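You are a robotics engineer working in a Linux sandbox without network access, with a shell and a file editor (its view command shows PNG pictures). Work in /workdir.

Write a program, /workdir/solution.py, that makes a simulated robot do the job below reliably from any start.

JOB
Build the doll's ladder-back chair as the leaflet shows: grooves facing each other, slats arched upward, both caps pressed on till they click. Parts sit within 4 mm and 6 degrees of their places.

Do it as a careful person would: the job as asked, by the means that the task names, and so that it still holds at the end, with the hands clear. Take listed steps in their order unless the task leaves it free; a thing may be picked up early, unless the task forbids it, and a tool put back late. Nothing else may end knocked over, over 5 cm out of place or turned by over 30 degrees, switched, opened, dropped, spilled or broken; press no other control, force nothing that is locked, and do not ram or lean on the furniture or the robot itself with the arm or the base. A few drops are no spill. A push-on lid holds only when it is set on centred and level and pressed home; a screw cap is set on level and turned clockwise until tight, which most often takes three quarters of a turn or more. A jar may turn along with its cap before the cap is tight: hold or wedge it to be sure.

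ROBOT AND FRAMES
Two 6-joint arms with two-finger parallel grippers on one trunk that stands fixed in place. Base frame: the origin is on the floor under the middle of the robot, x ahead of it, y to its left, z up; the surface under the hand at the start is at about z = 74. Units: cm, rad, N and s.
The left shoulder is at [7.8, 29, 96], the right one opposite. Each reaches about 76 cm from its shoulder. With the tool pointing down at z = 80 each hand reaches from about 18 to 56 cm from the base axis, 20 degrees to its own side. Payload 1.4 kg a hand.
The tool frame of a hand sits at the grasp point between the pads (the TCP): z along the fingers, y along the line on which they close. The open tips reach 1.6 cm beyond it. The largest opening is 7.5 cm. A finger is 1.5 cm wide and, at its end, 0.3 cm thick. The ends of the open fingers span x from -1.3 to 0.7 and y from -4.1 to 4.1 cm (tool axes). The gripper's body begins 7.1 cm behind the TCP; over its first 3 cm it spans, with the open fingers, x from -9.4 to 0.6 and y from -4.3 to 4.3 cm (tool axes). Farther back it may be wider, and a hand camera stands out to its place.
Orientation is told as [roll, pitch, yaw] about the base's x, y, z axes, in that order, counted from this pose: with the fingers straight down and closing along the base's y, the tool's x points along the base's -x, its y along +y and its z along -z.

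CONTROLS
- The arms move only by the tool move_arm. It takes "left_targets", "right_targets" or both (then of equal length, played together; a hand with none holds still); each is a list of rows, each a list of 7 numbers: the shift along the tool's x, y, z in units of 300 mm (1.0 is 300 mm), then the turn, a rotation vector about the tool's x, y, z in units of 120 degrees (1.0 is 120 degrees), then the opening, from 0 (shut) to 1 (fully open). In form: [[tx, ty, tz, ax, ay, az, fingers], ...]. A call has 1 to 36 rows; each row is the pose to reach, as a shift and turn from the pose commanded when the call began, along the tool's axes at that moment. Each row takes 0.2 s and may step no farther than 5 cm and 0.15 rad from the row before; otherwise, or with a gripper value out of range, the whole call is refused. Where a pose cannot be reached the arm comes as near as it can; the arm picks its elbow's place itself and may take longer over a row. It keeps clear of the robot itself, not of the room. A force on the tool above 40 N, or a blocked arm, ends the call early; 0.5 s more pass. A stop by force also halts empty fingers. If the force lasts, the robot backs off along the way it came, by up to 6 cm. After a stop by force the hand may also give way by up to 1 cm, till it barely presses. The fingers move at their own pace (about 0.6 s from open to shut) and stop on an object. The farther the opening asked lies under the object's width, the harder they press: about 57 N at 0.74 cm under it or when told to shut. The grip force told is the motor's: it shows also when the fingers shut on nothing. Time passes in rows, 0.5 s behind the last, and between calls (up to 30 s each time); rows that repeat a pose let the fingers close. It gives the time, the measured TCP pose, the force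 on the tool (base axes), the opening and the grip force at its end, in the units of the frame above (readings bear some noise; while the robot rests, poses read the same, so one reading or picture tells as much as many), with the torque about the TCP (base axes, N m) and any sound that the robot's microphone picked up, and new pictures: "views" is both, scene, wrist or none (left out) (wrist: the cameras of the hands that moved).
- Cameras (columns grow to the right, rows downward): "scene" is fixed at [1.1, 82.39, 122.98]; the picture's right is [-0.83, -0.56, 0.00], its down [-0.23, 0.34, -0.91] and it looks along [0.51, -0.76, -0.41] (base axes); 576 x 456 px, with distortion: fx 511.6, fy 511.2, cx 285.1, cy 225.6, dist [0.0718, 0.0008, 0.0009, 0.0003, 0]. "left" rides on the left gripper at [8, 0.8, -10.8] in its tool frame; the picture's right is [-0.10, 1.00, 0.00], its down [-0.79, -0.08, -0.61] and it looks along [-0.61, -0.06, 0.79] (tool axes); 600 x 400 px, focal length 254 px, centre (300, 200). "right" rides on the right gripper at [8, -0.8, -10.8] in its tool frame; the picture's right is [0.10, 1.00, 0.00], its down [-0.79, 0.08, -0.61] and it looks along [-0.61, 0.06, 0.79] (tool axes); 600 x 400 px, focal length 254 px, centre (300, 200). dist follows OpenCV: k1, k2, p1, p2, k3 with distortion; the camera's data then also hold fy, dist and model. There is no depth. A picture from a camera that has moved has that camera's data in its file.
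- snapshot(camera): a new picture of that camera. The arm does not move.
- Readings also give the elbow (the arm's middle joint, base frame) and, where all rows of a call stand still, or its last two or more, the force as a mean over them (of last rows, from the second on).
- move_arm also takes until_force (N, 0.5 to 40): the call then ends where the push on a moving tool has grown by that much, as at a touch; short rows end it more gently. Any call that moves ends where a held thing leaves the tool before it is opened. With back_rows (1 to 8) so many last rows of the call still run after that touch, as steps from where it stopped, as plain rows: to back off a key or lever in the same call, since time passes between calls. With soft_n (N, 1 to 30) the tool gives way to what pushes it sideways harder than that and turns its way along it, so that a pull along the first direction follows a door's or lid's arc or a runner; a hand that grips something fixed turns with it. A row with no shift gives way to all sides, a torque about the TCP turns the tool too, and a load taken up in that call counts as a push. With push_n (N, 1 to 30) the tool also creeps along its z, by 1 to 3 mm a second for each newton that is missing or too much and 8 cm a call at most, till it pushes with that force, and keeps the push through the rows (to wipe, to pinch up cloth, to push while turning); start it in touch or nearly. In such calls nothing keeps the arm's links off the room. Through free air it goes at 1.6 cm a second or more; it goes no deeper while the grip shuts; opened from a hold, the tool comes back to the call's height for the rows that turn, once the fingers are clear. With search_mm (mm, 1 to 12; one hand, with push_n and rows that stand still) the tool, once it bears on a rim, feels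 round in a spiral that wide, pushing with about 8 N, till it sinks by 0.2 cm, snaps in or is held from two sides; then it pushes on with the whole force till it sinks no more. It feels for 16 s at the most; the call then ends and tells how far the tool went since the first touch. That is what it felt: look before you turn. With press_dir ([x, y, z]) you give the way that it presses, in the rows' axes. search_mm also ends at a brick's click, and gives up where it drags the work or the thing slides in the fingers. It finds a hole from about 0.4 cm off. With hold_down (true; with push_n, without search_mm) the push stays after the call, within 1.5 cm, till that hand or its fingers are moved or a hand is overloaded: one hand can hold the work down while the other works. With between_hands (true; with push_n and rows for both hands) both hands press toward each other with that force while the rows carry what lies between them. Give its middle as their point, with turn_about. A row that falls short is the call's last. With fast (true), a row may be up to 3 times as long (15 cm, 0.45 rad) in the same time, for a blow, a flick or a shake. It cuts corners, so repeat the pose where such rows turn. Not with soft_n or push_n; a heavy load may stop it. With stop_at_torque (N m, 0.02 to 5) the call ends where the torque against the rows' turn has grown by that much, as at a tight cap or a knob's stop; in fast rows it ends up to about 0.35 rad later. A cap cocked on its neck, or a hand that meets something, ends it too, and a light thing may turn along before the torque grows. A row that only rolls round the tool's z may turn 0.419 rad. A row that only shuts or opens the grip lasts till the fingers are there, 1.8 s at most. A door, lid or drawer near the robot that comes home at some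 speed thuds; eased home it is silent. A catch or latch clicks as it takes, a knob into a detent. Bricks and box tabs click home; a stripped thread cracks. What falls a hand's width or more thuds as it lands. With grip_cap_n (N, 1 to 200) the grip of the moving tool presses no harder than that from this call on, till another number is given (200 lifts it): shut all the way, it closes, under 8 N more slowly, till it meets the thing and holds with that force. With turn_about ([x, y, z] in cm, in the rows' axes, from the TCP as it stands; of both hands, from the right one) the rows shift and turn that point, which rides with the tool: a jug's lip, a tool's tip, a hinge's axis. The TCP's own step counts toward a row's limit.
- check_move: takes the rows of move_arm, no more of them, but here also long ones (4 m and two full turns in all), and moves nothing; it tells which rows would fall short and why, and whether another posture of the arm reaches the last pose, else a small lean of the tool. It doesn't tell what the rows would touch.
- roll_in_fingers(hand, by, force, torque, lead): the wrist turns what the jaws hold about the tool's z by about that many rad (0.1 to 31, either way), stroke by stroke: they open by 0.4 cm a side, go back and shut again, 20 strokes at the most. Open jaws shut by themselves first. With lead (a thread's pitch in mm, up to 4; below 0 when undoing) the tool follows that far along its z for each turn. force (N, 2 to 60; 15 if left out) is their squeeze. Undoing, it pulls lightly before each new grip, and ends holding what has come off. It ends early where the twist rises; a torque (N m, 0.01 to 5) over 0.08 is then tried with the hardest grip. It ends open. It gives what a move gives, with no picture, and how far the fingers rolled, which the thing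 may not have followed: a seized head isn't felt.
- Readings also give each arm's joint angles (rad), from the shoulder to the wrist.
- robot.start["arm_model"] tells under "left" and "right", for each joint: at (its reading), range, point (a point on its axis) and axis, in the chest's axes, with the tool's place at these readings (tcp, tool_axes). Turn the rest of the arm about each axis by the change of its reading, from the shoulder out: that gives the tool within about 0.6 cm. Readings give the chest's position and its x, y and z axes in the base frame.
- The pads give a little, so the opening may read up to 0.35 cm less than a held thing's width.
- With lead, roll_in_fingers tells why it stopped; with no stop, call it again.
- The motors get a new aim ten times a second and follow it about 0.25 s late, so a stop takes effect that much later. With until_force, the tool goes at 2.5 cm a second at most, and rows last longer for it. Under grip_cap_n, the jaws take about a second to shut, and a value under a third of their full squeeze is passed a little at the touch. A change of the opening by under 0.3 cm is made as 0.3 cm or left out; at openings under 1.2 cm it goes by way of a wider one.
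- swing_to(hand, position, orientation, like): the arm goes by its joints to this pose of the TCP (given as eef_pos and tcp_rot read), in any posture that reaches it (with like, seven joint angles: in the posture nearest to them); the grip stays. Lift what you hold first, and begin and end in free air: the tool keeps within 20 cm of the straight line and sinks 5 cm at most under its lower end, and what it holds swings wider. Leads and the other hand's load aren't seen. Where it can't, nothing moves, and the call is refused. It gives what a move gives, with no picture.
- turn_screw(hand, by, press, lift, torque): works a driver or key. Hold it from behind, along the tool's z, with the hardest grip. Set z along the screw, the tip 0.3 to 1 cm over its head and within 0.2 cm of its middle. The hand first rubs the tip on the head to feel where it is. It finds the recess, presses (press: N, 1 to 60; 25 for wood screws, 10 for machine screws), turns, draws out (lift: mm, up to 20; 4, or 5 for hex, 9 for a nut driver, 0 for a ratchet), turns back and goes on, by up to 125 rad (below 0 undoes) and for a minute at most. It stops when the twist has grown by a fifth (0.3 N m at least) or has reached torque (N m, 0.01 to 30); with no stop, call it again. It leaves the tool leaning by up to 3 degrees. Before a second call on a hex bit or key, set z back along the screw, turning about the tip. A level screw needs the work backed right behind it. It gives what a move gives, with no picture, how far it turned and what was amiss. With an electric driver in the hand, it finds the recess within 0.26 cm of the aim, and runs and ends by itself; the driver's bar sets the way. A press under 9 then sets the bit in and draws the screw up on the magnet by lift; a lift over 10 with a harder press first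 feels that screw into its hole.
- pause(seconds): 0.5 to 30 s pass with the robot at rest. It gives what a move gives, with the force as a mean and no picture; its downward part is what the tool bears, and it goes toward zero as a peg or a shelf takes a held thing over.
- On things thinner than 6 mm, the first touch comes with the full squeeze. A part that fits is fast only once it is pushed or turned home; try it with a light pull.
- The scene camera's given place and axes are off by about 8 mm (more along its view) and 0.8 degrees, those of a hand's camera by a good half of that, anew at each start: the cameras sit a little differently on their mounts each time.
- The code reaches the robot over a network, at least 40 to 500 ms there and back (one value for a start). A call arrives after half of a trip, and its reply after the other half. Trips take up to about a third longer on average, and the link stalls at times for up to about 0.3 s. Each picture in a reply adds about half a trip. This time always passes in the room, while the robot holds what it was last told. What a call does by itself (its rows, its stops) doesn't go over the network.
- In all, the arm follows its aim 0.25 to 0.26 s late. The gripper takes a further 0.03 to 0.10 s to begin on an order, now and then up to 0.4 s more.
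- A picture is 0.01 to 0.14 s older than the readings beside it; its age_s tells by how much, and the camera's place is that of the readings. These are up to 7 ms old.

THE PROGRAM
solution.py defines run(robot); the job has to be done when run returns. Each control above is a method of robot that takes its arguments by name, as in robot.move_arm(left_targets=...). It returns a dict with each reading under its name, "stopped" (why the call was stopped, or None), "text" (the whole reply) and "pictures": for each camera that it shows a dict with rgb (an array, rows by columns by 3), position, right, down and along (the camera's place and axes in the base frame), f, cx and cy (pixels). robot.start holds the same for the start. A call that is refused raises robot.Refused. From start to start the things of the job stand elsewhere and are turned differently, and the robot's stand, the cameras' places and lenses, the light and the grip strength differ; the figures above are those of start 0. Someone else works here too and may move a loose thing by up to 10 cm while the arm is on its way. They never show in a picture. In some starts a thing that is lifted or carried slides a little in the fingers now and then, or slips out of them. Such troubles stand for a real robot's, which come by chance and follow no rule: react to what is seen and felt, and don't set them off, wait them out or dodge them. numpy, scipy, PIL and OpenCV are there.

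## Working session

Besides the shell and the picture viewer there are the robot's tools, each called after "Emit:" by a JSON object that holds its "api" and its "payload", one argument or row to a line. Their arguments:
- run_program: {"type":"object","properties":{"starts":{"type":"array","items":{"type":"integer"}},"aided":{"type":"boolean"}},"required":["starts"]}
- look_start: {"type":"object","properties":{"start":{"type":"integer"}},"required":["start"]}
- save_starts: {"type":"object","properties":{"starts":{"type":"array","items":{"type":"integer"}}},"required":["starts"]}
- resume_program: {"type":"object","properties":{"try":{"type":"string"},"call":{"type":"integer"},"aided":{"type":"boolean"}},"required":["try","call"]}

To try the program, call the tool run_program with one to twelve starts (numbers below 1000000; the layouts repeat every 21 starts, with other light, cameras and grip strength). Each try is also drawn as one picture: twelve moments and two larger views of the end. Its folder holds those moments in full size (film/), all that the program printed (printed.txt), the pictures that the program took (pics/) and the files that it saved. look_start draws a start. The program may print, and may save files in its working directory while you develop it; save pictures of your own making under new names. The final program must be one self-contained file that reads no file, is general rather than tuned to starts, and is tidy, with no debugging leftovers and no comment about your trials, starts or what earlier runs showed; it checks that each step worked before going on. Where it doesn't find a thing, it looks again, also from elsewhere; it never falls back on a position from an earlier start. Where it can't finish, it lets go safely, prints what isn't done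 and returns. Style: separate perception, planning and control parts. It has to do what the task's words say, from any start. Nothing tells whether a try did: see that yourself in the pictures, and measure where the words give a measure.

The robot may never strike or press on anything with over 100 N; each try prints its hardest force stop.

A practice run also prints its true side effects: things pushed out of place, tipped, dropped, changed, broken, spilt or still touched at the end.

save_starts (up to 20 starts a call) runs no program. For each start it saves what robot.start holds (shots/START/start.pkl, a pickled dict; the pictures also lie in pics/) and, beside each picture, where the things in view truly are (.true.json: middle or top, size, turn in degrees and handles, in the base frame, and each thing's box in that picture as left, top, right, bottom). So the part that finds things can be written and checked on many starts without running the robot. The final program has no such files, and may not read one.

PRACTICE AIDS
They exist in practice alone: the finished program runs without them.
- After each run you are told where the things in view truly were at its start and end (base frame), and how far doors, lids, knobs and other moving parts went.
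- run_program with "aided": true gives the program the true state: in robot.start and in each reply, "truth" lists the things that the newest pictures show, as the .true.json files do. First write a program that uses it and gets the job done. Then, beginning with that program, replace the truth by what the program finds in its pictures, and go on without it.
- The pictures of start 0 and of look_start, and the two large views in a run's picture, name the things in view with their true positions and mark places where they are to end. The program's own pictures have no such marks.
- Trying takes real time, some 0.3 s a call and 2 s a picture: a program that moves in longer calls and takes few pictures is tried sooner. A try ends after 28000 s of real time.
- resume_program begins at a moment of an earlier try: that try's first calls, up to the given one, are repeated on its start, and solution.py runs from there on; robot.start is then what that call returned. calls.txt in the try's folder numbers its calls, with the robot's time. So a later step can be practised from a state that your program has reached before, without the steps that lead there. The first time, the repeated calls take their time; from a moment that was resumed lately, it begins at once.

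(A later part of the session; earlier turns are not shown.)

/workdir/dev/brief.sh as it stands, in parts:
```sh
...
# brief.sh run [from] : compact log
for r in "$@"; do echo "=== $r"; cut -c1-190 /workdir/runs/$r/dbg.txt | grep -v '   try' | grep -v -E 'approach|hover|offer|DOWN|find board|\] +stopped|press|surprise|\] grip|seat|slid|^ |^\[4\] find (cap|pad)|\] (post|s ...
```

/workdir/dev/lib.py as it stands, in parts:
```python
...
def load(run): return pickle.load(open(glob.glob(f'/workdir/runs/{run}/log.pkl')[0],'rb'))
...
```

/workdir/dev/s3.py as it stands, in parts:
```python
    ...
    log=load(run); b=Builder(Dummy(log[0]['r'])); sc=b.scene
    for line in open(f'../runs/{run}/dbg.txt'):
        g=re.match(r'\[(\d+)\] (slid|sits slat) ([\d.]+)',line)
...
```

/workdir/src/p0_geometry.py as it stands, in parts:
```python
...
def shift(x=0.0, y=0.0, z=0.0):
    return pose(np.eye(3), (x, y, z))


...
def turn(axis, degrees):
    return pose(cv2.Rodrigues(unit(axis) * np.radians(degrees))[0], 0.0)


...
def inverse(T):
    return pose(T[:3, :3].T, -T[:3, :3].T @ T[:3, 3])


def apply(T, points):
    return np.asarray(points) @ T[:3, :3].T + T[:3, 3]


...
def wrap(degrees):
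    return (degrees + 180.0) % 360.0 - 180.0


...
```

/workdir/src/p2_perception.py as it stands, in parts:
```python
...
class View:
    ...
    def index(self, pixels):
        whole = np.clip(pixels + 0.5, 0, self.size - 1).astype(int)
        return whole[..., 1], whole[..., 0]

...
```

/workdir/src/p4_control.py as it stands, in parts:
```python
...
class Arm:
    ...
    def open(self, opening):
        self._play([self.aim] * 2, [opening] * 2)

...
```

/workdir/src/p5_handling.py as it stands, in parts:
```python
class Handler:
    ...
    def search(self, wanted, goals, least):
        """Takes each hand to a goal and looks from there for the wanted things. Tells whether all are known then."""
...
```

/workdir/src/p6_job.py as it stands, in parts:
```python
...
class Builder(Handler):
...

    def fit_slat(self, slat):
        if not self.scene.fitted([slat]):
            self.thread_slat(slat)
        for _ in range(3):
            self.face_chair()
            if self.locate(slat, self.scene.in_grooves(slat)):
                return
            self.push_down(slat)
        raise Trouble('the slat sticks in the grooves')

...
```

Emit:
{"api": "run_program", "payload": {
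  "starts": [46,47,48,49,50,51,52,53,54,55,56,57],
  "aided": true
}}

```text
start 46: the program ran to its end; ended at 858 s after 361 calls; force stops 0; side effects: none; picture: runs/021_start46/film.png
truly, at the start (base frame, cm): doll chair frame middle [51.2, 9.1, 78.2], turned -10.0 degrees; grooved post middle [51.2, 35.6, 82.6], turned -164.0 degrees; grooved post middle [52.3, -15.1, 82.6], turned -178.0 degrees; arched slat middle [35.6, 42.4, 76.6], turned -74.0 degrees; arched slat middle [42.3, 44.4, 76.6], turned -74.0 degrees; arched slat middle [49.1, 46.4, 76.6], turned -74.0 degrees; seat pad middle [42.5, -21.5, 75.7], turned -68.0 degrees; post cap middle [46.3, 30.3, 76.0], turned 1.0 degrees; post cap middle [56.8, -23.9, 76.0], turned -150.0 degrees; parts board middle [43.8, 39.6, 75.3], turned -74.0 degrees; parts board middle [46.5, -21.3, 75.3], turned -88.0 degrees
truly, at the end (base frame, cm): doll chair frame middle [36.7, 0.8, 78.2], turned -71.0 degrees; grooved post middle [41.5, -2.0, 88.4], turned 109.0 degrees; grooved post middle [38.7, 6.0, 88.4], turned -71.0 degrees; arched slat middle [40.1, 2.0, 93.5], turned 109.0 degrees; arched slat middle [40.1, 2.0, 89.9], turned 109.0 degrees; arched slat middle [40.1, 2.0, 86.3], turned 109.0 degrees; seat pad middle [36.0, 0.6, 82.8], turned 109.0 degrees; post cap middle [38.7, 6.0, 96.7], turned -30.0 degrees; post cap middle [41.5, -2.0, 96.7], turned -125.0 degrees; parts board middle [46.4, -21.3, 75.3], turned -88.0 degrees; parts board middle [43.6, 39.6, 75.3], turned -74.0 degrees
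The chair is built.
calls 362 pics 170 wall 2044 cpu 273

start 47: the program ran to its end; ended at 1207 s after 549 calls; force stops 0; side effects: none; picture: runs/021_start47/film.png
truly, at the start (base frame, cm): doll chair frame middle [52.9, -2.6, 78.2], turned 23.0 degrees; grooved post middle [53.2, 26.7, 82.6], turned -180.0 degrees; grooved post middle [53.3, -20.5, 82.6], turned -179.0 degrees; arched slat middle [40.1, 37.6, 76.6], turned -90.0 degrees; arched slat middle [47.1, 37.7, 76.6], turned -90.0 degrees; arched slat middle [54.1, 37.7, 76.6], turned -90.0 degrees; seat pad middle [47.5, -36.3, 75.7], turned 21.0 degrees; post cap middle [50.5, 33.7, 76.0], turned 51.0 degrees; post cap middle [57.9, -33.6, 76.0], turned -165.0 degrees; parts board middle [47.4, -26.5, 75.3], turned -89.0 degrees; parts board middle [47.1, 32.7, 75.3], turned -90.0 degrees
truly, at the end (base frame, cm): doll chair frame middle [32.6, 4.6, 78.2], turned -71.0 degrees; grooved post middle [37.4, 1.8, 88.4], turned 109.0 degrees; grooved post middle [34.6, 9.8, 88.4], turned -71.0 degrees; arched slat middle [36.0, 5.8, 93.5], turned 109.0 degrees; arched slat middle [36.0, 5.8, 89.9], turned 109.0 degrees; arched slat middle [36.0, 5.8, 86.3], turned 108.0 degrees; seat pad middle [31.9, 4.4, 82.8], turned 109.0 degrees; post cap middle [34.6, 9.8, 96.7], turned -168.0 degrees; post cap middle [37.4, 1.8, 96.7], turned -136.0 degrees; parts board middle [47.4, -26.5, 75.3], turned -89.0 degrees; parts board middle [46.9, 32.6, 75.3], turned -90.0 degrees
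Setback: the slat has slipped out.
Setback: the fingers did not close on the slat.
Setback: the cap has slipped out.
Setback: the cap has yet to be pressed home.
The chair is built.
calls 550 pics 235 wall 2602 cpu 393

start 48: the program ran to its end; ended at 1591 s after 900 calls; force stops 0; side effects: none; picture: runs/021_start48/film.png
truly, at the start (base frame, cm): doll chair frame middle [55.0, 12.2, 78.2], turned -96.0 degrees; grooved post middle [52.1, 31.9, 82.6], turned -180.0 degrees; grooved post middle [52.0, -13.0, 82.6], turned -178.0 degrees; arched slat middle [39.1, 42.8, 76.6], turned -90.0 degrees; arched slat middle [46.1, 42.8, 76.6], turned -90.0 degrees; arched slat middle [53.1, 42.9, 76.6], turned -90.0 degrees; seat pad middle [42.2, -30.3, 75.7], turned -115.0 degrees; post cap middle [30.6, 37.3, 75.2], turned 114.0 degrees; post cap middle [36.4, -17.9, 76.0], turned -48.0 degrees; parts board middle [46.2, -19.2, 75.3], turned -88.0 degrees; parts board middle [46.1, 37.8, 75.3], turned -90.0 degrees
truly, at the end (base frame, cm): doll chair frame middle [36.3, 0.2, 78.2], turned -80.0 degrees; grooved post middle [40.6, -3.3, 88.4], turned 100.0 degrees; grooved post middle [39.2, 5.0, 88.4], turned -80.0 degrees; arched slat middle [39.9, 0.8, 93.5], turned 99.0 degrees; arched slat middle [39.9, 0.8, 89.9], turned 100.0 degrees; arched slat middle [39.9, 0.8, 86.3], turned 100.0 degrees; seat pad middle [35.5, 0.1, 82.8], turned -80.0 degrees; post cap middle [39.2, 5.0, 96.7], turned 124.0 degrees; post cap middle [40.6, -3.3, 96.7], turned -23.0 degrees; parts board middle [46.1, -19.2, 75.3], turned -88.0 degrees; parts board middle [45.7, 37.9, 75.3], turned -90.0 degrees
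Setback: the chair has shifted.
Setback: an end of the slat keeps missing its groove.
Setback: an end of the slat keeps missing its groove.
Setback: an end of the slat keeps missing its groove.
Setback: the cap has slipped out.
The chair is built.
calls 901 pics 489 wall 3661 cpu 538

start 49: the program ran to its end; ended at 895 s after 370 calls; force stops 0; side effects: none; picture: runs/021_start49/film.png
truly, at the start (base frame, cm): doll chair frame middle [49.6, -8.5, 78.2], turned 87.0 degrees; grooved post middle [52.3, 20.5, 82.6], turned 179.0 degrees; grooved post middle [53.5, -27.1, 82.6], turned 166.0 degrees; arched slat middle [39.4, 31.7, 76.6], turned -91.0 degrees; arched slat middle [46.4, 31.6, 76.6], turned -91.0 degrees; arched slat middle [53.4, 31.5, 76.6], turned -91.0 degrees; seat pad middle [46.3, -41.1, 75.7], turned 131.0 degrees; post cap middle [48.1, 24.2, 76.0], turned 60.0 degrees; post cap middle [58.8, -22.9, 76.0], turned 156.0 degrees; parts board middle [46.2, -31.4, 75.3], turned -104.0 degrees; parts board middle [46.4, 26.6, 75.3], turned -91.0 degrees
truly, at the end (base frame, cm): doll chair frame middle [36.5, 0.5, 78.2], turned -73.0 degrees; grooved post middle [41.2, -2.5, 88.4], turned 106.0 degrees; grooved post middle [38.8, 5.5, 88.4], turned -73.0 degrees; arched slat middle [40.0, 1.5, 93.5], turned 107.0 degrees; arched slat middle [40.0, 1.5, 89.9], turned 107.0 degrees; arched slat middle [40.0, 1.5, 86.3], turned 107.0 degrees; seat pad middle [35.8, 0.2, 82.8], turned -73.0 degrees; post cap middle [38.8, 5.5, 96.7], turned 42.0 degrees; post cap middle [41.2, -2.5, 96.7], turned -178.0 degrees; parts board middle [46.2, 26.6, 75.3], turned -91.0 degrees; parts board middle [46.2, -31.4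, 75.3], turned -104.0 degrees
The chair is built.
calls 371 pics 175 wall 2284 cpu 385

start 50: the program ran to its end; ended at 1455 s after 565 calls; force stops 0; side effects: none; picture: runs/021_start50/film.png
truly, at the start (base frame, cm): doll chair frame middle [55.1, 0.7, 78.2], turned -72.0 degrees; grooved post middle [50.6, 26.9, 82.6], turned 176.0 degrees; grooved post middle [51.1, -21.4, 82.6], turned -179.0 degrees; arched slat middle [38.5, 38.8, 76.6], turned -94.0 degrees; arched slat middle [45.5, 38.3, 76.6], turned -94.0 degrees; arched slat middle [52.5, 37.7, 76.6], turned -94.0 degrees; seat pad middle [44.7, -35.2, 75.7], turned 147.0 degrees; post cap middle [61.2, 25.2, 75.2], turned -12.0 degrees; post cap middle [34.3, -21.1, 76.0], turned -127.0 degrees; parts board middle [45.2, -27.4, 75.3], turned -89.0 degrees; parts board middle [45.1, 33.3, 75.3], turned -94.0 degrees
truly, at the end (base frame, cm): doll chair frame middle [37.2, -0.2, 78.2], turned -76.0 degrees; grooved post middle [41.8, -3.6, 88.5], turned 104.0 degrees; grooved post middle [39.6, 4.9, 88.5], turned -76.0 degrees; arched slat middle [40.8, 0.5, 92.4], turned 104.0 degrees; arched slat middle [40.6, 0.9, 89.9], turned 104.0 degrees; arched slat middle [40.7, 0.7, 86.3], turned 104.0 degrees; seat pad middle [44.7, -35.2, 75.7], turned 147.0 degrees; post cap middle [61.2, 25.2, 75.2], turned -12.0 degrees; post cap middle [41.8, -3.8, 96.7], turned -148.0 degrees; parts board middle [45.1, -27.4, 75.3], turned -89.0 degrees; parts board middle [44.8, 33.3, 75.3], turned -94.0 degrees
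Setback: the fingers did not close on the cap.
Setback: the slat has left its place.
Setback: no hand gets at the slat.
Setback: no hand gets at the slat.
Setback: no hand gets at the slat.
Setback: no hand gets at the slat.
Setback: no hand gets at the slat.
Setback: no hand gets at the slat.
Setback: no hand gets at the slat.
Setback: no hand gets at the slat.
Setback: no hand gets at the slat.
Not done: slat, slat, cap, pad.
calls 566 pics 280 wall 3172 cpu 800

start 51: the program ran to its end; ended at 824 s after 399 calls; force stops 0; side effects: none; picture: runs/021_start51/film.png
truly, at the start (base frame, cm): doll chair frame middle [50.6, -7.1, 78.2], turned -100.0 degrees; grooved post middle [52.0, 22.0, 82.6], turned -176.0 degrees; grooved post middle [53.7, -25.1, 82.6], turned 171.0 degrees; arched slat middle [38.3, 32.1, 76.6], turned -86.0 degrees; arched slat middle [45.3, 32.6, 76.6], turned -86.0 degrees; arched slat middle [52.3, 33.0, 76.6], turned -86.0 degrees; seat pad middle [43.3, -39.3, 75.7], turned -100.0 degrees; post cap middle [57.1, 32.7, 76.0], turned -130.0 degrees; post cap middle [40.7, -28.6, 76.0], turned -124.0 degrees; parts board middle [46.8, -30.1, 75.3], turned -99.0 degrees; parts board middle [45.6, 27.6, 75.3], turned -86.0 degrees
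truly, at the end (base frame, cm): doll chair frame middle [36.5, 0.2, 78.2], turned -72.0 degrees; grooved post middle [41.2, -2.7, 88.4], turned 108.0 degrees; grooved post middle [38.6, 5.3, 88.4], turned -72.0 degrees; arched slat middle [40.0, 1.3, 93.5], turned 108.0 degrees; arched slat middle [39.9, 1.3, 89.9], turned 108.0 degrees; arched slat middle [39.9, 1.3, 86.3], turned 108.0 degrees; seat pad middle [35.8, -0.1, 82.8], turned 108.0 degrees; post cap middle [38.6, 5.3, 96.7], turned -164.0 degrees; post cap middle [41.2, -2.7, 96.7], turned -82.0 degrees; parts board middle [45.4, 27.6, 75.3], turned -87.0 degrees; parts board middle [46.8, -30.1, 75.3], turned -99.0 degrees
The chair is built.
calls 400 pics 194 wall 2024 cpu 285

start 52: the program ran to its end; ended at 898 s after 385 calls; force stops 0; side effects: none; picture: runs/021_start52/film.png
truly, at the start (base frame, cm): doll chair frame middle [54.4, 2.8, 78.2], turned 104.0 degrees; grooved post middle [55.4, 20.0, 82.6], turned -174.0 degrees; grooved post middle [59.1, -31.1, 82.6], turned 167.0 degrees; arched slat middle [41.4, 29.7, 76.6], turned -84.0 degrees; arched slat middle [48.3, 30.4, 76.6], turned -84.0 degrees; arched slat middle [55.3, 31.0, 76.6], turned -84.0 degrees; seat pad middle [52.8, -43.7, 75.7], turned 154.0 degrees; post cap middle [47.6, 15.1, 76.0], turned -58.0 degrees; post cap middle [43.0, -37.5, 76.0], turned 44.0 degrees; parts board middle [51.9, -35.5, 75.3], turned -103.0 degrees; parts board middle [48.8, 25.4, 75.3], turned -84.0 degrees
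truly, at the end (base frame, cm): doll chair frame middle [37.3, 0.4, 78.2], turned -70.0 degrees; grooved post middle [42.1, -2.3, 88.4], turned 110.0 degrees; grooved post middle [39.3, 5.6, 88.4], turned -70.0 degrees; arched slat middle [40.7, 1.7, 93.5], turned -70.0 degrees; arched slat middle [40.7, 1.7, 89.9], turned -70.0 degrees; arched slat middle [40.7, 1.7, 86.3], turned -70.0 degrees; seat pad middle [36.6, 0.2, 82.8], turned -70.0 degrees; post cap middle [39.3, 5.6, 96.7], turned -75.0 degrees; post cap middle [42.1, -2.3, 96.7], turned 70.0 degrees; parts board middle [48.7, 25.4, 75.3], turned -85.0 degrees; parts board middle [51.8, -35.5, 75.3], turned -103.0 degrees
The chair is built.
calls 386 pics 178 wall 2052 cpu 282

start 53: the program ran to its end; ended at 1132 s after 545 calls; force stops 0; side effects: none; picture: runs/021_start53/film.png
truly, at the start (base frame, cm): doll chair frame middle [53.2, -4.5, 78.2], turned -35.0 degrees; grooved post middle [48.9, 23.6, 82.6], turned 173.0 degrees; grooved post middle [50.7, -22.1, 82.6], turned -170.0 degrees; arched slat middle [37.4, 36.1, 76.6], turned -97.0 degrees; arched slat middle [44.3, 35.2, 76.6], turned -97.0 degrees; arched slat middle [51.3, 34.4, 76.6], turned -97.0 degrees; seat pad middle [44.1, -40.4, 75.7], turned -154.0 degrees; post cap middle [37.4, 29.1, 76.0], turned -41.0 degrees; post cap middle [38.0, -31.1, 76.0], turned -94.0 degrees; parts board middle [45.8, -29.0, 75.3], turned -80.0 degrees; parts board middle [43.7, 30.3, 75.3], turned -97.0 degrees
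truly, at the end (base frame, cm): doll chair frame middle [36.3, -0.6, 78.2], turned -76.0 degrees; grooved post middle [40.9, -3.8, 88.4], turned 104.0 degrees; grooved post middle [38.8, 4.3, 88.4], turned -76.0 degrees; arched slat middle [39.8, 0.3, 93.5], turned 104.0 degrees; arched slat middle [39.8, 0.3, 89.9], turned 104.0 degrees; arched slat middle [39.8, 0.3, 86.3], turned 104.0 degrees; seat pad middle [35.6, -0.8, 82.8], turned -76.0 degrees; post cap middle [38.8, 4.3, 96.7], turned -81.0 degrees; post cap middle [40.9, -3.8, 96.7], turned -60.0 degrees; parts board middle [43.6, 30.3, 75.3], turned -97.0 degrees; parts board middle [45.8, -29.0, 75.3], turned -80.0 degrees
Setback: an end of the slat keeps missing its groove.
The chair is built.
calls 546 pics 279 wall 2462 cpu 341

start 54: the program ran to its end; ended at 1004 s after 516 calls; force stops 1, the hardest at 40 N; side effects: none; picture: runs/021_start54/film.png
truly, at the start (base frame, cm): doll chair frame middle [55.2, -1.4, 78.2], turned 25.0 degrees; grooved post middle [52.5, 26.4, 82.6], turned -170.0 degrees; grooved post middle [53.8, -26.0, 82.6], turned 166.0 degrees; arched slat middle [37.8, 35.0, 76.6], turned -80.0 degrees; arched slat middle [44.7, 36.2, 76.6], turned -80.0 degrees; arched slat middle [51.5, 37.4, 76.6], turned -80.0 degrees; seat pad middle [45.9, -32.4, 75.7], turned -2.0 degrees; post cap middle [47.9, 23.4, 76.0], turned -14.0 degrees; post cap middle [49.0, -13.1, 75.2], turned -82.0 degrees; parts board middle [45.5, 31.3, 75.3], turned -80.0 degrees; parts board middle [46.6, -30.5, 75.3], turned -104.0 degrees
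truly, at the end (base frame, cm): doll chair frame middle [37.6, 0.4, 78.2], turned -73.0 degrees; grooved post middle [42.2, -2.7, 88.4], turned 107.0 degrees; grooved post middle [39.8, 5.4, 88.4], turned -73.0 degrees; arched slat middle [41.0, 1.3, 93.5], turned -73.0 degrees; arched slat middle [41.0, 1.3, 89.9], turned -74.0 degrees; arched slat middle [41.0, 1.4, 86.3], turned 107.0 degrees; seat pad middle [36.8, 0.1, 82.8], turned 107.0 degrees; post cap middle [39.8, 5.4, 96.7], turned -38.0 degrees; post cap middle [42.2, -2.7, 96.7], turned -56.0 degrees; parts board middle [46.5, -30.4, 75.3], turned -103.0 degrees; parts board middle [45.8, 31.3, 75.3], turned -78.0 degrees
Setback: stopped in row 5 (left hand): the force on the tool passed its limit at 40 N (the readings are from after the stop); the commanded pose is now the measured one.
The chair is built.
calls 517 pics 255 wall 2382 cpu 345

start 55: the program ran to its end; ended at 938 s after 392 calls; force stops 0; side effects: none; picture: runs/021_start55/film.png
truly, at the start (base frame, cm): doll chair frame middle [53.4, 2.5, 78.2], turned 70.0 degrees; grooved post middle [52.9, 29.2, 82.6], turned -177.0 degrees; grooved post middle [51.9, -17.0, 82.6], turned -175.0 degrees; arched slat middle [39.4, 39.6, 76.6], turned -87.0 degrees; arched slat middle [46.4, 39.9, 76.6], turned -87.0 degrees; arched slat middle [53.4, 40.3, 76.6], turned -87.0 degrees; seat pad middle [43.1, -29.9, 75.7], turned 176.0 degrees; post cap middle [32.4, 31.2, 75.2], turned -69.0 degrees; post cap middle [52.6, -23.8, 76.0], turned -100.0 degrees; parts board middle [46.6, 34.9, 75.3], turned -87.0 degrees; parts board middle [46.4, -23.5, 75.3], turned -85.0 degrees
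truly, at the end (base frame, cm): doll chair frame middle [37.3, -1.0, 78.2], turned -66.0 degrees; grooved post middle [42.3, -3.4, 88.4], turned 114.0 degrees; grooved post middle [39.0, 4.3, 88.4], turned -66.0 degrees; arched slat middle [40.6, 0.5, 93.5], turned 114.0 degrees; arched slat middle [40.7, 0.4, 89.9], turned 113.0 degrees; arched slat middle [40.6, 0.4, 86.3], turned 114.0 degrees; seat pad middle [36.7, -1.3, 82.8], turned -66.0 degrees; post cap middle [39.0, 4.3, 96.7], turned 87.0 degrees; post cap middle [42.3, -3.4, 96.7], turned -71.0 degrees; parts board middle [46.4, -23.5, 75.3], turned -85.0 degrees; parts board middle [46.5, 34.9, 75.3], turned -87.0 degrees
The chair is built.
calls 393 pics 188 wall 2090 cpu 276

start 56: the program ran to its end; ended at 954 s after 434 calls; force stops 0; side effects: none; picture: runs/021_start56/film.png
truly, at the start (base frame, cm): doll chair frame middle [54.0, 0.2, 78.2], turned 53.0 degrees; grooved post middle [51.4, 23.6, 82.6], turned 172.0 degrees; grooved post middle [54.2, -26.8, 82.6], turned -177.0 degrees; arched slat middle [40.1, 36.3, 76.6], turned -98.0 degrees; arched slat middle [47.0, 35.3, 76.6], turned -98.0 degrees; arched slat middle [54.0, 34.3, 76.6], turned -98.0 degrees; seat pad middle [43.9, -32.9, 75.7], turned -14.0 degrees; post cap middle [51.2, 13.7, 75.2], turned -146.0 degrees; post cap middle [41.0, -25.0, 76.0], turned -164.0 degrees; parts board middle [46.3, 30.4, 75.3], turned -98.0 degrees; parts board middle [48.5, -33.1, 75.3], turned -87.0 degrees
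truly, at the end (base frame, cm): doll chair frame middle [36.9, -0.5, 78.2], turned -74.0 degrees; grooved post middle [41.5, -3.5, 88.4], turned 106.0 degrees; grooved post middle [39.1, 4.6, 88.4], turned -73.0 degrees; arched slat middle [40.3, 0.6, 93.5], turned 107.0 degrees; arched slat middle [40.3, 0.6, 89.9], turned 107.0 degrees; arched slat middle [40.3, 0.6, 86.3], turned 107.0 degrees; seat pad middle [36.1, -0.8, 82.8], turned 106.0 degrees; post cap middle [39.1, 4.6, 96.7], turned -162.0 degrees; post cap middle [41.5, -3.5, 96.7], turned -142.0 degrees; parts board middle [46.2, 30.4, 75.3], turned -98.0 degrees; parts board middle [48.5, -33.1, 75.3], turned -87.0 degrees
The chair is built.
calls 435 pics 205 wall 2118 cpu 280

start 57: the program ran to its end; ended at 1169 s after 502 calls; force stops 0; side effects: none; picture: runs/021_start57/film.png
truly, at the start (base frame, cm): doll chair frame middle [50.1, 1.2, 78.2], turned -86.0 degrees; grooved post middle [45.7, 33.4, 82.6], turned 174.0 degrees; grooved post middle [48.4, -17.6, 82.6], turned -179.0 degrees; arched slat middle [33.8, 45.6, 76.6], turned -96.0 degrees; arched slat middle [40.8, 44.9, 76.6], turned -96.0 degrees; arched slat middle [47.7, 44.3, 76.6], turned -96.0 degrees; seat pad middle [39.4, -24.1, 75.7], turned -162.0 degrees; post cap middle [51.1, 49.6, 76.0], turned 165.0 degrees; post cap middle [26.3, -8.9, 75.2], turned 92.0 degrees; parts board middle [42.5, -23.7, 75.3], turned -89.0 degrees; parts board middle [40.3, 40.0, 75.3], turned -96.0 degrees; leaflet middle [69.2, 1.0, 87.3], turned -93.0 degrees
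truly, at the end (base frame, cm): doll chair frame middle [36.7, 0.4, 78.2], turned -71.0 degrees; grooved post middle [41.5, -2.4, 88.4], turned 109.0 degrees; grooved post middle [38.7, 5.5, 88.4], turned -71.0 degrees; arched slat middle [40.0, 1.6, 93.5], turned 109.0 degrees; arched slat middle [40.0, 1.6, 89.9], turned 109.0 degrees; arched slat middle [40.1, 1.6, 86.3], turned 109.0 degrees; seat pad middle [36.0, 0.1, 82.8], turned -71.0 degrees; post cap middle [41.5, -2.4, 96.7], turned 112.0 degrees; post cap middle [38.7, 5.5, 96.7], turned 131.0 degrees; parts board middle [42.4, -23.7, 75.3], turned -89.0 degrees; parts board middle [40.0, 40.0, 75.3], turned -95.0 degrees
Setback: the slat has slipped out.
Setback: the left hand is not where it should be.
Setback: the left hand is not where it should be.
Setback: the left hand is not where it should be.
Setback: the left hand is not where it should be.
The chair is built.
calls 503 pics 217 wall 2461 cpu 352
```

```bash
cd /workdir && cp -r src bak/src_021 && grep -v '   try' runs/021_start50/dbg.txt | awk -F'[][]' '$2>=130 && $2<=470' | grep -E 'slat|DOWN|slid|sits|TROUBLE|poke|inspect|press|astray' | grep -v -E 'approach|offer' | sed -E 's/( [a-z]{2}[LR][0-9]{2})+ ?[a-zLR0-9]*$//' | cut -c1-140 | tail -90
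```

```text
[132] DOWN [ 0.03 -0.02 -0.48] [ 1.4 -0.7  0.3]
[136] slid 5.14 [ 0.12 -0.08 -4.38] 0.15 [ 0.9 -0.5  1.1]
[144] sits slat 0.06 0.57 0.33
[144] slat left [   0.44   -0.      3.45 -171.19    0.     55.62] 0.0
[173] DOWN [ 0.02  0.   -0.57] [ 0.4 -0.8  1. ]
[176] DOWN [ 0.02 -0.03 -0.78] [ 1.6 -0.7  0.3]
[180] slid 5.19 [ 0.19 -0.   -4.44] 0.1 [ 0.  -0.3  0.8]
[192] DOWN [-0.05  0.01 -0.62] [ 2.4 -2.   1.8]
[195] DOWN [-0.   -0.31  0.05] [ 1.5 -0.4  1.9]
[201] DOWN [ 0.02 -0.02 -0.66] [ 1.8 -0.3  1.1]
[204] DOWN [ 0.29 -0.11 -0.59] [ 1.9 -0.8  0.3]
[210] DOWN [ 0.04 -0.01 -0.57] [ 0.9 -0.9  0.9]
[213] DOWN [ 0.29 -0.13 -0.69] [ 1.8 -0.5  0.3]
[219] DOWN [ 0.01 -0.01 -0.6 ] [ 2.1 -0.9  1.2]
[222] DOWN [ 0.17 -0.06 -0.68] [ 1.6 -1.   0.3]
[226] slid 5.19 [ 0.23  0.07 -4.28] 0.1 [ 0.5 -0.2  1. ]
[235] DOWN [ 0.08 -0.43  0.01] [ 1.9 -0.1  1.5]
[244] DOWN [ 0.01  0.   -0.61] [ 1.5 -0.5  1.2]
[247] DOWN [ 0.03 -0.02 -0.72] [ 1.6 -1.5  0.3]
[251] slid 5.19 [ 0.22  0.   -4.3 ] 0.09 [ 0.4 -0.8  0.6]
[260] DOWN [ 0.    0.01 -0.51] [ 1.9 -0.8 -0.4]
[263] DOWN [ 0.29 -0.22 -0.47] [ 0.4 -0.2  0.6]
[269] DOWN [ 0.11 -0.15 -0.  ] [ 0.1 -1.2  1.5]
[278] DOWN [-0.02  0.01 -0.71] [ 2.3 -0.7  1.1]
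[281] DOWN [-0.05 -0.05 -0.8 ] [ 2.1 -0.1  1.1]
[285] slid 5.19 [ 0.08  0.04 -4.68] 0.24 [ 0.6  0.  -0.1]
[293] sits slat 0.05 0.88 0.34
[293] slat left [   0.44   -0.      3.45 -171.19    0.     55.62] 0.0
[320] DOWN [ 0.02 -0.   -0.52] [ 0.9 -1.3 -0.2]
[323] DOWN [ 0.03 -0.05 -0.75] [ 1.7 -1.7 -0.3]
[327] slid 3.8 [ 0.17  0.05 -3.33] 0.15 [ 0.5 -1.3  0.3]
[331] astray ['cap']
[335] sits slat 0.24 1.01 0.14
[360] DOWN [ 0.03  0.01 -0.44] [0.7 1.2 0.1]
[363] press [4] [-0.05  0.04 14.97] [0.2 0.2 3.9] 1.61 1.45 0.1
[366] press [9] [-0.04  0.03 14.93] [0.1 0.1 8.3] 3.01 1.49 0.24
[383] astray ['cap']
[393] TROUBLE the fingers did not close on the cap
[424] astray ['cap']
[424] inspect [('po', 80), ('po', 76), ('sl', 82), ('sl', 79), ('sl', 79), ('ca', 72)]
[424] sits post 0.15 1.24 False
[424] sits post 0.11 0.83 False
[424] sits slat 0.12 1.08 0.23
[424] sits slat 0.25 1.66 0.08
[424] sits slat 0.23 1.95 -0.01
[424] TROUBLE the slat has left its place
[431] astray ['cap']
[439] inspect [('po', 77), ('po', 76), ('sl', 76), ('ca', 59)]
[439] sits post 0.17 1.36 False
[439] sits post 0.12 0.83 False
[439] sits slat 0.1 1.52 0.23
[442] sits slat 0.16 1.76 -0.02
[442] poke right [  0.     1.03   4.96 104.09 104.09 -37.89]
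[459] sits slat 2.53 3.52 -0.04
[459] TROUBLE no hand gets at the slat
[469] astray ['slat']
[469] inspect [('po', 78), ('po', 78), ('sl', 80), ('ca', 69)]
[469] sits post 0.2 1.84 False
[469] sits post 0.19 2.44 False
[469] sits slat 0.13 1.42 0.16
```

```bash
cd /workdir/dev && export OMP_NUM_THREADS=1 OPENBLAS_NUM_THREADS=1 && sed -n 1,130p ../src/p1_models.py | grep -v '^$' | sed -n 1,45p; cat > s32.py <<'E'
from lib import *
log=load(sys.argv[1]); last=None
for i in range(int(sys.argv[2]),min(len(log),int(sys.argv[3]))):
    tr=log[i]['r'].get('truth')
    if not tr or log[i]['name']!='move_arm': continue
    f=[t for t in tr if 'frame' in t['name']]
    if not f: continue
    f=f[0]; F=shift(*f['centre'][:2],74)@turn(Z,f['yaw']); out=[]
    for t in tr:
        p=apply(inverse(F),t['centre'])
        if ('post' in t['name'] or 'slat' in t['name']) and np.linalg.norm(p[:2])<8 and p[2]<20.5: out.append('%s %.1f %.1f %.1f t%d'%(t['name'].split()[1][:2],*p,t.get('tilt',0)))
    s='F %.1f %.1f %d t%d | '%(*f['centre'][:2],f['yaw'],f.get('tilt',0))+' | '.join(out)
    if s!=last: print(i,log[i]['stack'][-4] ,s)
    last=s
E
python s32.py 021_start50 40 110 | cut -c1-150 | tail -12;  python s32.py 021_start50 284 460 | cut -c1-180
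```

```text
# =============================================================================
# Models
# =============================================================================
# A part's origin is the middle of its underside. The chair's back is at +y,
# a post's groove faces its +x, and a slat's length lies along its x.
LEAFLET_X, LEAFLET_Y = 59.0, 32.0       # the leaflet, whose drawings look like parts, stands in this strip at the back
SEAT_Z = 8.5
SOCKET_X, SOCKET_Y = 4.2, 3.59
RECESS_X, RECESS_Y, RECESS_Z = 3.86, (-3.59, 2.11), 7.95
POST_HALF, TENON, GROOVE_FOOT, POST_TOP, PIN_TOP = 0.735, 1.81, 3.8, 14.8, 15.7
SLAT_OUTER, BAND_END, SLAT_HEIGHT = 3.84, 3.43, 3.6
BALL_RADIUS, BALL_Z, COLLAR_RADIUS = 0.94, 1.55, 0.84
PAD_X, PAD_Y, PAD_TOP = 3.78, 2.78, 1.67
BOARD_TOP = 0.8
# Where the parts belong: posts, slats and pad in the frame, a cap on its post.
SOCKETS = [shift(m * SOCKET_X, SOCKET_Y, SEAT_Z - TENON) @ turn(Z, 90 + 90 * m) for m in (-1, 1)]
GROOVES_TOP = shift(0, SOCKET_Y, SEAT_Z - TENON + POST_TOP)
RUNGS = [shift(0, SOCKET_Y, SEAT_Z - TENON + GROOVE_FOOT + level * SLAT_HEIGHT) for level in range(3)]
SEAT = shift(0, np.mean(RECESS_Y), RECESS_Z)
ON_PIN = shift(z=POST_TOP)
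EITHER_WAY = [turn(Z, 0), turn(Z, 180)]
class Shape:
    """Convex solids, which hide and block, and the edges that a camera sees."""
    def __init__(self, spacing=0.15):
        self.spacing, self.solids, self.lines = spacing, [], []
    def solid(self, points):
        self.solids.append(np.array(points, float))
    def line(self, *points):
        self.lines += zip(points, points[1:])
    def ring(self, xs, ys, z):
        self.line(*[(xs[i], ys[j], z) for i, j in ((0, 0), (1, 0), (1, 1), (0, 1), (0, 0))])
    def uprights(self, xs, ys, zs):
        for x, y in itertools.product(xs, ys):
            self.line((x, y, zs[0]), (x, y, zs[1]))
    def box(self, xs, ys, zs, rings=(0, 1)):
        self.solid(corners(xs, ys, zs))
        self.uprights(xs, ys, zs)
        for end in rings:
            self.ring(xs, ys, zs[end])
    @cached_property
    def vertices(self):
        return np.vstack(self.solids)
    @cached_property
    def centre(self):
        return (self.vertices.min(0) + self.vertices.max(0)) / 2
43 engage F 37.5 -0.2 -74 t0 | po -4.1 3.7 15.5 t1
46 fit_post F 37.4 -0.3 -74 t0 | po -4.1 3.7 14.5 t1
50 let_go F 37.4 -0.3 -74 t0 | po -4.2 3.6 14.4 t0
66 reach F 37.4 -0.3 -74 t0 | po 5.2 2.2 18.7 t3 | po -4.2 3.6 14.4 t0
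67 travel F 37.4 -0.3 -74 t0 | po 5.1 2.2 18.7 t3 | po -4.2 3.6 14.4 t0
68 offer F 37.4 -0.3 -74 t0 | po 4.9 2.7 19.1 t4 | po -4.2 3.6 14.4 t0
71 offer F 37.4 -0.3 -74 t0 | po 4.1 3.6 17.1 t1 | po -4.2 3.6 14.4 t0
74 engage F 37.4 -0.3 -74 t0 | po 4.2 3.6 16.7 t1 | po -4.2 3.6 14.4 t0
77 engage F 37.2 -0.2 -75 t0 | po 4.2 3.6 14.8 t0 | po -4.2 3.6 14.4 t0
80 fit_post F 37.2 -0.2 -74 t0 | po 4.2 3.6 14.5 t0 | po -4.1 3.7 14.5 t0
83 fit_post F 37.3 -0.2 -75 t0 | po 4.2 3.5 14.5 t0 | po -4.2 3.5 14.5 t0
84 let_go F 37.3 -0.2 -75 t0 | po 4.2 3.5 14.4 t0 | po -4.2 3.5 14.4 t0
286 let_go F 37.2 -0.2 -76 t0 | po 4.2 3.6 14.4 t0 | po -4.2 3.5 14.4 t0 | sl -0.0 3.6 15.9 t0 | sl -0.0 3.6 12.3 t0
318 engage F 37.2 -0.2 -76 t0 | po 4.3 3.6 14.5 t0 | po -4.2 3.5 14.4 t0 | sl -0.0 3.6 15.9 t0 | sl -0.1 3.5 12.3 t0
321 engage F 37.2 -0.2 -76 t0 | po 4.3 3.6 14.5 t1 | po -4.2 3.5 14.5 t0 | sl -0.1 3.5 15.9 t0 | sl -0.1 3.5 12.3 t0
324 thread_slat F 37.2 -0.2 -76 t0 | po 4.3 3.5 14.5 t1 | po -4.2 3.4 14.5 t1 | sl 0.0 3.4 15.9 t1 | sl -0.1 3.5 12.3 t1
325 thread_slat F 37.2 -0.2 -76 t0 | po 4.3 3.5 14.5 t1 | po -4.2 3.4 14.5 t1 | sl 0.2 3.3 20.0 t2 | sl -0.1 3.4 15.9 t1 | sl -0.1 3.5 12.3 t1
328 let_go F 37.2 -0.2 -76 t0 | po 4.3 3.7 14.5 t1 | po -4.2 3.5 14.5 t0 | sl 0.2 3.7 19.5 t1 | sl -0.0 3.6 15.9 t0 | sl -0.0 3.6 12.3 t0
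358 engage F 37.2 -0.2 -76 t0 | po 4.3 3.7 14.5 t1 | po -4.2 3.5 14.4 t0 | sl 0.3 3.6 19.4 t1 | sl -0.0 3.6 15.9 t0 | sl -0.0 3.6 12.3 t0
361 press_cap F 37.2 -0.2 -76 t0 | po 4.4 3.5 14.5 t1 | po -4.3 3.5 14.5 t0 | sl 0.3 3.5 19.4 t2 | sl -0.1 3.5 15.9 t0 | sl -0.1 3.5 12.3 t0
364 press_cap F 37.2 -0.2 -76 t0 | po 4.4 3.5 14.4 t1 | po -4.3 3.5 14.5 t1 | sl 0.3 3.5 19.4 t2 | sl -0.1 3.5 15.9 t0 | sl -0.1 3.5 12.3 t0
367 press_cap F 37.2 -0.2 -76 t0 | po 4.3 3.5 14.5 t1 | po -4.4 3.6 14.5 t1 | sl 0.1 3.5 19.4 t2 | sl -0.1 3.5 15.9 t0 | sl -0.1 3.5 12.3 t0
368 press_cap F 37.2 -0.2 -76 t0 | po 4.3 3.5 14.5 t1 | po -4.4 3.6 14.5 t1 | sl 0.1 3.5 19.4 t2 | sl -0.1 3.5 15.9 t1 | sl -0.1 3.5 12.3 t0
369 let_go F 37.2 -0.2 -76 t0 | po 4.3 3.7 14.5 t1 | po -4.4 3.6 14.5 t1 | sl 0.2 3.6 19.4 t2 | sl -0.1 3.5 15.9 t0 | sl -0.1 3.5 12.3 t0
452 push_down F 37.2 -0.2 -76 t0 | po 4.4 3.6 14.5 t1 | po -4.4 3.6 14.5 t1 | sl 0.2 3.7 18.4 t4 | sl -0.2 3.6 15.9 t0 | sl -0.0 3.6 12.3 t0
```

```bash
cd /workdir && grep -h 'sits slat' runs/021_*/dbg.txt runs/018_*/dbg.txt | awk '{printf "%.2f\n",$6}' | sort | uniq -c | tr '\n' ' '; echo; for r in runs/021_*; do echo -n "${r#runs/021_start}: "; grep -E 'slid' $r/dbg.txt | sed -E 's/\[ */ /g; s/\]/ /g' | awk '{printf "%s:%.2f,%.2f/%.2f ",$1,$4,$5,$7}'; echo; done
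```

```text
      1 -0.01       3 -0.02       4 -0.03       2 -0.04       1 -0.05       1 0.08       1 0.14       1 0.15       1 0.16       5 0.17       3 0.18       1 0.22       2 0.23       1 0.24       4 0.26       2 0.28      10 0.29       8 0.30      16 0.31      20 0.32      13 0.33      40 0.34      24 0.35      12 0.36       3 0.37       1 0.38 
46: 140:0.08,0.04/0.25 182:0.08,0.05/0.24 224:0.01,0.10/0.31 
47: 152:0.11,-0.06/0.22 304:0.16,0.02/0.17 346:0.09,0.04/0.27 
48: 227:0.22,-0.04/0.06 249:0.19,-0.06/0.05 274:0.21,0.00/0.06 290:0.20,-0.07/-0.03 306:0.16,-0.14/0.11 340:0.00,-0.07/0.21 388:0.17,0.07/0.11 404:0.12,0.03/0.18 457:0.27,0.02/-0.04 473:0.13,0.12/0.11 489:0.27,0.02/-0.03 508:0.18,0.11/0.03 524:0.19,0.07/0.04 558:0.24,0.07/-0.00 583:0.21,0.10/0.02 599:0.18,0.09/0.06 615:0.20,0.10/0.03 637:0.19,0.06/0.04 671:0.22,0.06/0.02 693:0.22,-0.04/-0.03 724:0.16,0.05/0.07 740:0.08,0.04/0.16 
49: 149:0.10,-0.12/0.25 191:-0.01,-0.00/0.32 235:0.13,-0.03/0.25 
50: 136:0.12,-0.08/0.15 180:0.19,-0.00/0.10 226:0.23,0.07/0.10 251:0.22,0.00/0.09 285:0.08,0.04/0.24 327:0.17,0.05/0.15 
51: 130:0.17,-0.05/0.12 155:0.17,-0.02/0.16 199:0.17,0.00/0.16 241:0.06,0.01/0.32 
52: 162:0.13,-0.02/0.25 203:0.06,-0.00/0.25 244:0.08,0.03/0.22 
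53: 159:-0.04,-0.05/0.24 210:0.14,0.03/0.11 229:0.15,0.06/0.07 245:0.16,0.03/0.08 261:0.14,0.02/0.09 277:0.15,0.05/0.05 317:0.15,0.04/0.11 333:0.14,0.07/0.09 349:0.09,0.03/0.17 395:0.04,0.06/0.22 
54: 154:0.12,-0.08/0.22 227:0.12,-0.08/0.25 286:0.28,-0.01/0.06 317:0.19,0.01/0.12 342:0.22,-0.00/0.09 364:0.27,-0.03/0.05 383:0.17,-0.00/0.17 
55: 172:0.07,-0.12/0.24 216:0.19,-0.08/0.13 258:0.06,0.04/0.21 
56: 196:0.10,-0.10/0.21 244:0.10,-0.03/0.17 286:0.02,-0.00/0.30 
57: 142:0.01,-0.09/0.33 184:0.13,0.17/0.26 356:0.10,0.00/0.27 
```

```bash
cd /workdir && grep -n -A48 "^def post_shape" src/p1_models.py; grep -n -A16 "def jolt" src/p2_perception.py; cat dev/show.py | head -30
```

```text
157:def post_shape():
158-    shape = Shape()
159-    half, tenon, slot, floor, foot = POST_HALF, 0.445, 0.26, 0.31, GROOVE_FOOT
160-    square = (-half, half)
161-    shape.box((-tenon, tenon), (-tenon, tenon), (0, TENON), rings=[0])
162-    shape.ring(square, square, TENON)
163-    shape.uprights(square, square, (TENON, POST_TOP))
164-    shape.line((-half, half, POST_TOP), (-half, -half, POST_TOP))
165-    shape.line((half, slot, foot), (half, -slot, foot))
166-    shape.solid(corners((-half, floor), square, (TENON, POST_TOP)))
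167-    shape.solid(corners(square, square, (TENON, foot)))
168-    shape.solid(np.vstack([circle(0.25, z, 8) for z in (POST_TOP, PIN_TOP)]))
169-    for m in (-1, 1):
170-        shape.line(*[(x, m * y, POST_TOP) for x, y in ((-half, half), (half, half), (half, slot), (floor, slot))])
171-        shape.line((half, m * slot, foot), (half, m * slot, POST_TOP))
172-        shape.solid(corners(square, (m * slot, m * half), (TENON, POST_TOP)))
173-    return shape
174-
175-
176-def slat_band(x):
177-    """The heights of the lower and upper edge of a slat's arched band."""
178-    arch = 0.5 + 0.5 * np.cos(np.pi * x / BAND_END)
179-    return np.array([0.9 + 1.17 * arch, 2.08 + 1.27 * arch])
180-
181-
182-def slat_shape():
183-    shape = Shape()
184-    faces, outer = (-0.2, 0.2), SLAT_OUTER
185-    for m in (-1, 1):
186-        shape.solid(corners((m * BAND_END, m * outer), faces, (0, SLAT_HEIGHT)))
187-        shape.uprights([m * outer], faces, (0, SLAT_HEIGHT))
188-        for z, band in zip((0, SLAT_HEIGHT), slat_band(BAND_END)):
189-            shape.ring((m * BAND_END, m * outer), faces, z)
190-            shape.uprights([m * BAND_END], faces, (z, band))
191-    xs = np.linspace(-BAND_END, BAND_END, 13)
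192-    curves = [np.c_[xs, np.full(13, y), zs] for y in faces for zs in slat_band(xs)]
193-    for curve in curves:
194-        shape.line(*curve)
195-    for k in range(12):
196-        shape.solid(np.vstack([curve[k:k + 2] + [-0.03 * X, 0.03 * X] for curve in curves]))
197-    return shape
198-
199-
200-def pad_shape():
201-    shape = Shape()
202-    shape.box((-PAD_X, PAD_X), (-PAD_Y, PAD_Y), (0, 0.55))
203-    shape.box((-3.71, 3.71), (-2.72, 2.72), (0.55, PAD_TOP), rings=[1])
204-    return shape
205-
257:    def jolt(self, thing, hard=1.0):
258-        """Allows that a thing has moved in the ways that its hold leaves open."""
259-        if thing.parent is None:
260-            self.loosen(thing, hard * flat(0.3, 2.5), shift(*thing.centre))
261-        elif thing.parent.kind == 'tool':
262-            self.loosen(thing, hard * self.play(thing) / 2, thing.parent.world)
263-        else:
264-            self.loosen(thing, min(hard, 1.0) * loose(0.02, 0.6))
265-
266-    def save(self):
267-        return self.covariance.copy(), [(node.parent, node.T, node.known) for node in self.nodes]
268-
269-    def restore(self, saved):
270-        self.covariance = saved[0].copy()
271-        for node, state in zip(self.nodes, saved[1]):
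272-            node.parent, node.T, node.known = state
273-
from lib import *
# show.py run cols scale [crop=node:radius] calls...
log=load(sys.argv[1]); cols=int(sys.argv[2]); s=float(sys.argv[3]); ims=[]; crop=None; plain=False
for a in sys.argv[4:]:
    if a=='plain': plain=True; continue
    if a.startswith('crop='): crop=a[5:].split(':') if a[5:] else None; continue
    i=int(a); j=i
    while j+1<len(log) and log[j+1]['name']=='snapshot': j+=1
    b=at(log,i,state=j); sc=b.scene; h=list(log[i]['r']['pictures'])[0]
    c=None if not crop else (apply(sc.things[int(crop[0])].world,[float(x) for x in crop[2:5]] or [0,0,0]),int(crop[1]))
    ims.append(overlay(sc,sc.views[h],things=[] if plain else None,s=s,crop=c,label=f'{i} {h}'))
sheet('../tmp/a.png',ims,cols)
```

```bash
cd /workdir/dev && export OMP_NUM_THREADS=1 OPENBLAS_NUM_THREADS=1 && cat > s33.py <<'E'
from lib import *
import re
def state(log,i):
    tr=log[i]['r']['truth']; f=[t for t in tr if 'frame' in t['name']][0]; F=shift(*f['centre'][:2],74)@turn(Z,f['yaw'])
    P=sorted([(apply(inverse(F),t['centre']),t['tilt']) for t in tr if 'grooved' in t['name']],key=lambda p:p[0][0])
    S=max([(apply(inverse(F),t['centre']),t['tilt'],t['yaw']-f['yaw']) for t in tr if 'slat' in t['name']],key=lambda p:p[0][2])
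    m=(P[0][0]+P[1][0])/2
    return 'sep %.2f tilts %d %d slat %.2f %.2f %.1f t%d yaw %d Ft %d'%(np.linalg.norm(P[0][0]-P[1][0]),P[0][1],P[1][1],*(S[0]-m)[:2],S[0][2],S[1],wrap(2*S[2])/2,f['tilt'])
for run in sys.argv[2:]:
    log=load(run); print(run)
    for l in open(f'../runs/{run}/dbg.txt'):
        if re.search(sys.argv[1],l):
            i=int(l[1:l.index(']')]); 
            if 'thread_slat' in log[i]['stack'] or 'fit_slat' in log[i]['stack']: print(re.sub(r' +',' ',l.strip())[:62].ljust(62),state(log,i))
E
python s33.py 'slid|sits slat' 021_start53 021_start54 | grep -v 'sits.*\] sits' | head -40
```

```text
021_start53
[159] slid 4.79 [-0.04 -0.05 -4.19] 0.24 [ 0.9 -0.3 0.6]       sep 8.41 tilts 1 1 slat 0.06 -0.13 19.1 t2 yaw -1 Ft 0
[167] sits slat 0.08 0.66 0.34 frR74 poR80 poR76 frL77 poL78 p sep 8.32 tilts 0 0 slat 0.05 -0.02 12.3 t0 yaw 0 Ft 0
[210] slid 5.19 [ 0.14 0.03 -4.42] 0.11 [ 0.8 -1.3 1.2]        sep 8.51 tilts 1 2 slat 0.21 -0.17 18.9 t2 yaw -1 Ft 0
[229] slid 5.19 [ 0.15 0.06 -4.51] 0.07 [ 1. -0.3 0.7]         sep 8.60 tilts 1 2 slat 0.16 -0.16 18.8 t1 yaw -1 Ft 0
[245] slid 5.19 [ 0.16 0.03 -4.33] 0.08 [-0.2 -0.9 -0.3]       sep 8.57 tilts 1 2 slat 0.17 -0.11 19.0 t2 yaw -1 Ft 0
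[261] slid 5.19 [ 0.14 0.02 -4.65] 0.09 [ 0.9 -0.2 0.5]        sep 8.54 tilts 1 2 slat 0.26 -0.18 18.7 t1 yaw -1 Ft 0
[277] slid 5.19 [ 0.15 0.05 -4.32] 0.05 [0.8 0.3 0.5]          sep 8.64 tilts 1 2 slat 0.21 -0.17 19.0 t2 yaw 0 Ft 0
[317] slid 5.19 [ 0.15 0.04 -4.54] 0.11 [ 0.8 -0.7 -0.5]       sep 8.49 tilts 1 2 slat 0.16 -0.15 18.8 t1 yaw -1 Ft 0
[333] slid 5.19 [ 0.14 0.07 -4.47] 0.09 [1. 0.1 1.2]           sep 8.56 tilts 1 2 slat 0.23 -0.11 18.9 t2 yaw -1 Ft 0
[349] slid 5.19 [ 0.09 0.03 -4.6 ] 0.17 [ 0.9 -0.6 0.8]        sep 8.56 tilts 1 2 slat 0.11 -0.18 18.7 t2 yaw 0 Ft 0
[357] sits slat 0.06 0.99 0.31 frR73 poR72 poR76 slR69 frL78 p sep 8.37 tilts 0 0 slat -0.06 -0.04 15.9 t0 yaw 0 Ft 0
[395] slid 3.8 [ 0.04 0.06 -3.45] 0.22 [ 1.2 -0.1 0.7]         sep 8.44 tilts 1 2 slat 0.17 -0.15 19.8 t2 yaw -1 Ft 0
[403] sits slat 0.05 0.83 0.36 frR76 poR73 poR73 slR69 slR77 f sep 8.46 tilts 0 0 slat 0.01 0.05 19.5 t0 yaw 0 Ft 0
021_start54
[154] slid 5.48 [ 0.12 -0.08 -5.05] 0.22 [ 0.9 -1.4 0.3]       sep 8.45 tilts 1 1 slat 0.14 -0.04 18.2 t1 yaw -1 Ft 0
[162] sits slat 0.05 0.65 0.34 frR75 poR84 poR80 frL78 poL77 p sep 8.35 tilts 0 0 slat 0.00 0.00 12.3 t0 yaw 0 Ft 0
[227] slid 5.19 [ 0.12 -0.08 -4.63] 0.25 [ 0.7 -0.3 0.9]       sep 8.45 tilts 1 2 slat 0.11 -0.14 18.6 t1 yaw -1 Ft 0
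[235] sits slat 0.06 0.86 0.31 frR78 poR79 poR78 slR77 frL77 p sep 8.35 tilts 0 0 slat 0.00 0.00 15.9 t0 yaw 0 Ft 0
[286] slid 3.8 [ 0.28 -0.01 -3.24] 0.06 [0.4 0.5 0.6]          sep 8.57 tilts 1 2 slat 0.18 -0.11 20.0 t1 yaw -1 Ft 0
[317] slid 3.8 [ 0.19 0.01 -3.4 ] 0.12 [ 0.1 -0.6 0.3]         sep 8.48 tilts 0 1 slat 0.13 -0.09 19.8 t1 yaw -1 Ft 0
[342] slid 3.8 [ 0.22 -0. -3.37] 0.09 [ 1.6 -0.6 0.7]          sep 8.54 tilts 1 1 slat 0.19 -0.06 19.9 t1 yaw -1 Ft 0
[364] slid 3.8 [ 0.27 -0.03 -3.53] 0.05 [ 1.4 -0.4 -0.5]       sep 8.54 tilts 1 2 slat 0.19 -0.06 19.7 t1 yaw -1 Ft 0
[383] slid 3.8 [ 0.17 -0. -3.32] 0.17 [-0.6 -0.9 0.5]          sep 8.54 tilts 0 1 slat 0.10 -0.03 19.9 t1 yaw -1 Ft 0
[391] sits slat 0.05 0.43 0.34 frR78 poR81 poR80 slR75 slR82 f sep 8.45 tilts 0 0 slat 0.05 -0.01 19.5 t0 yaw 0 Ft 0
```

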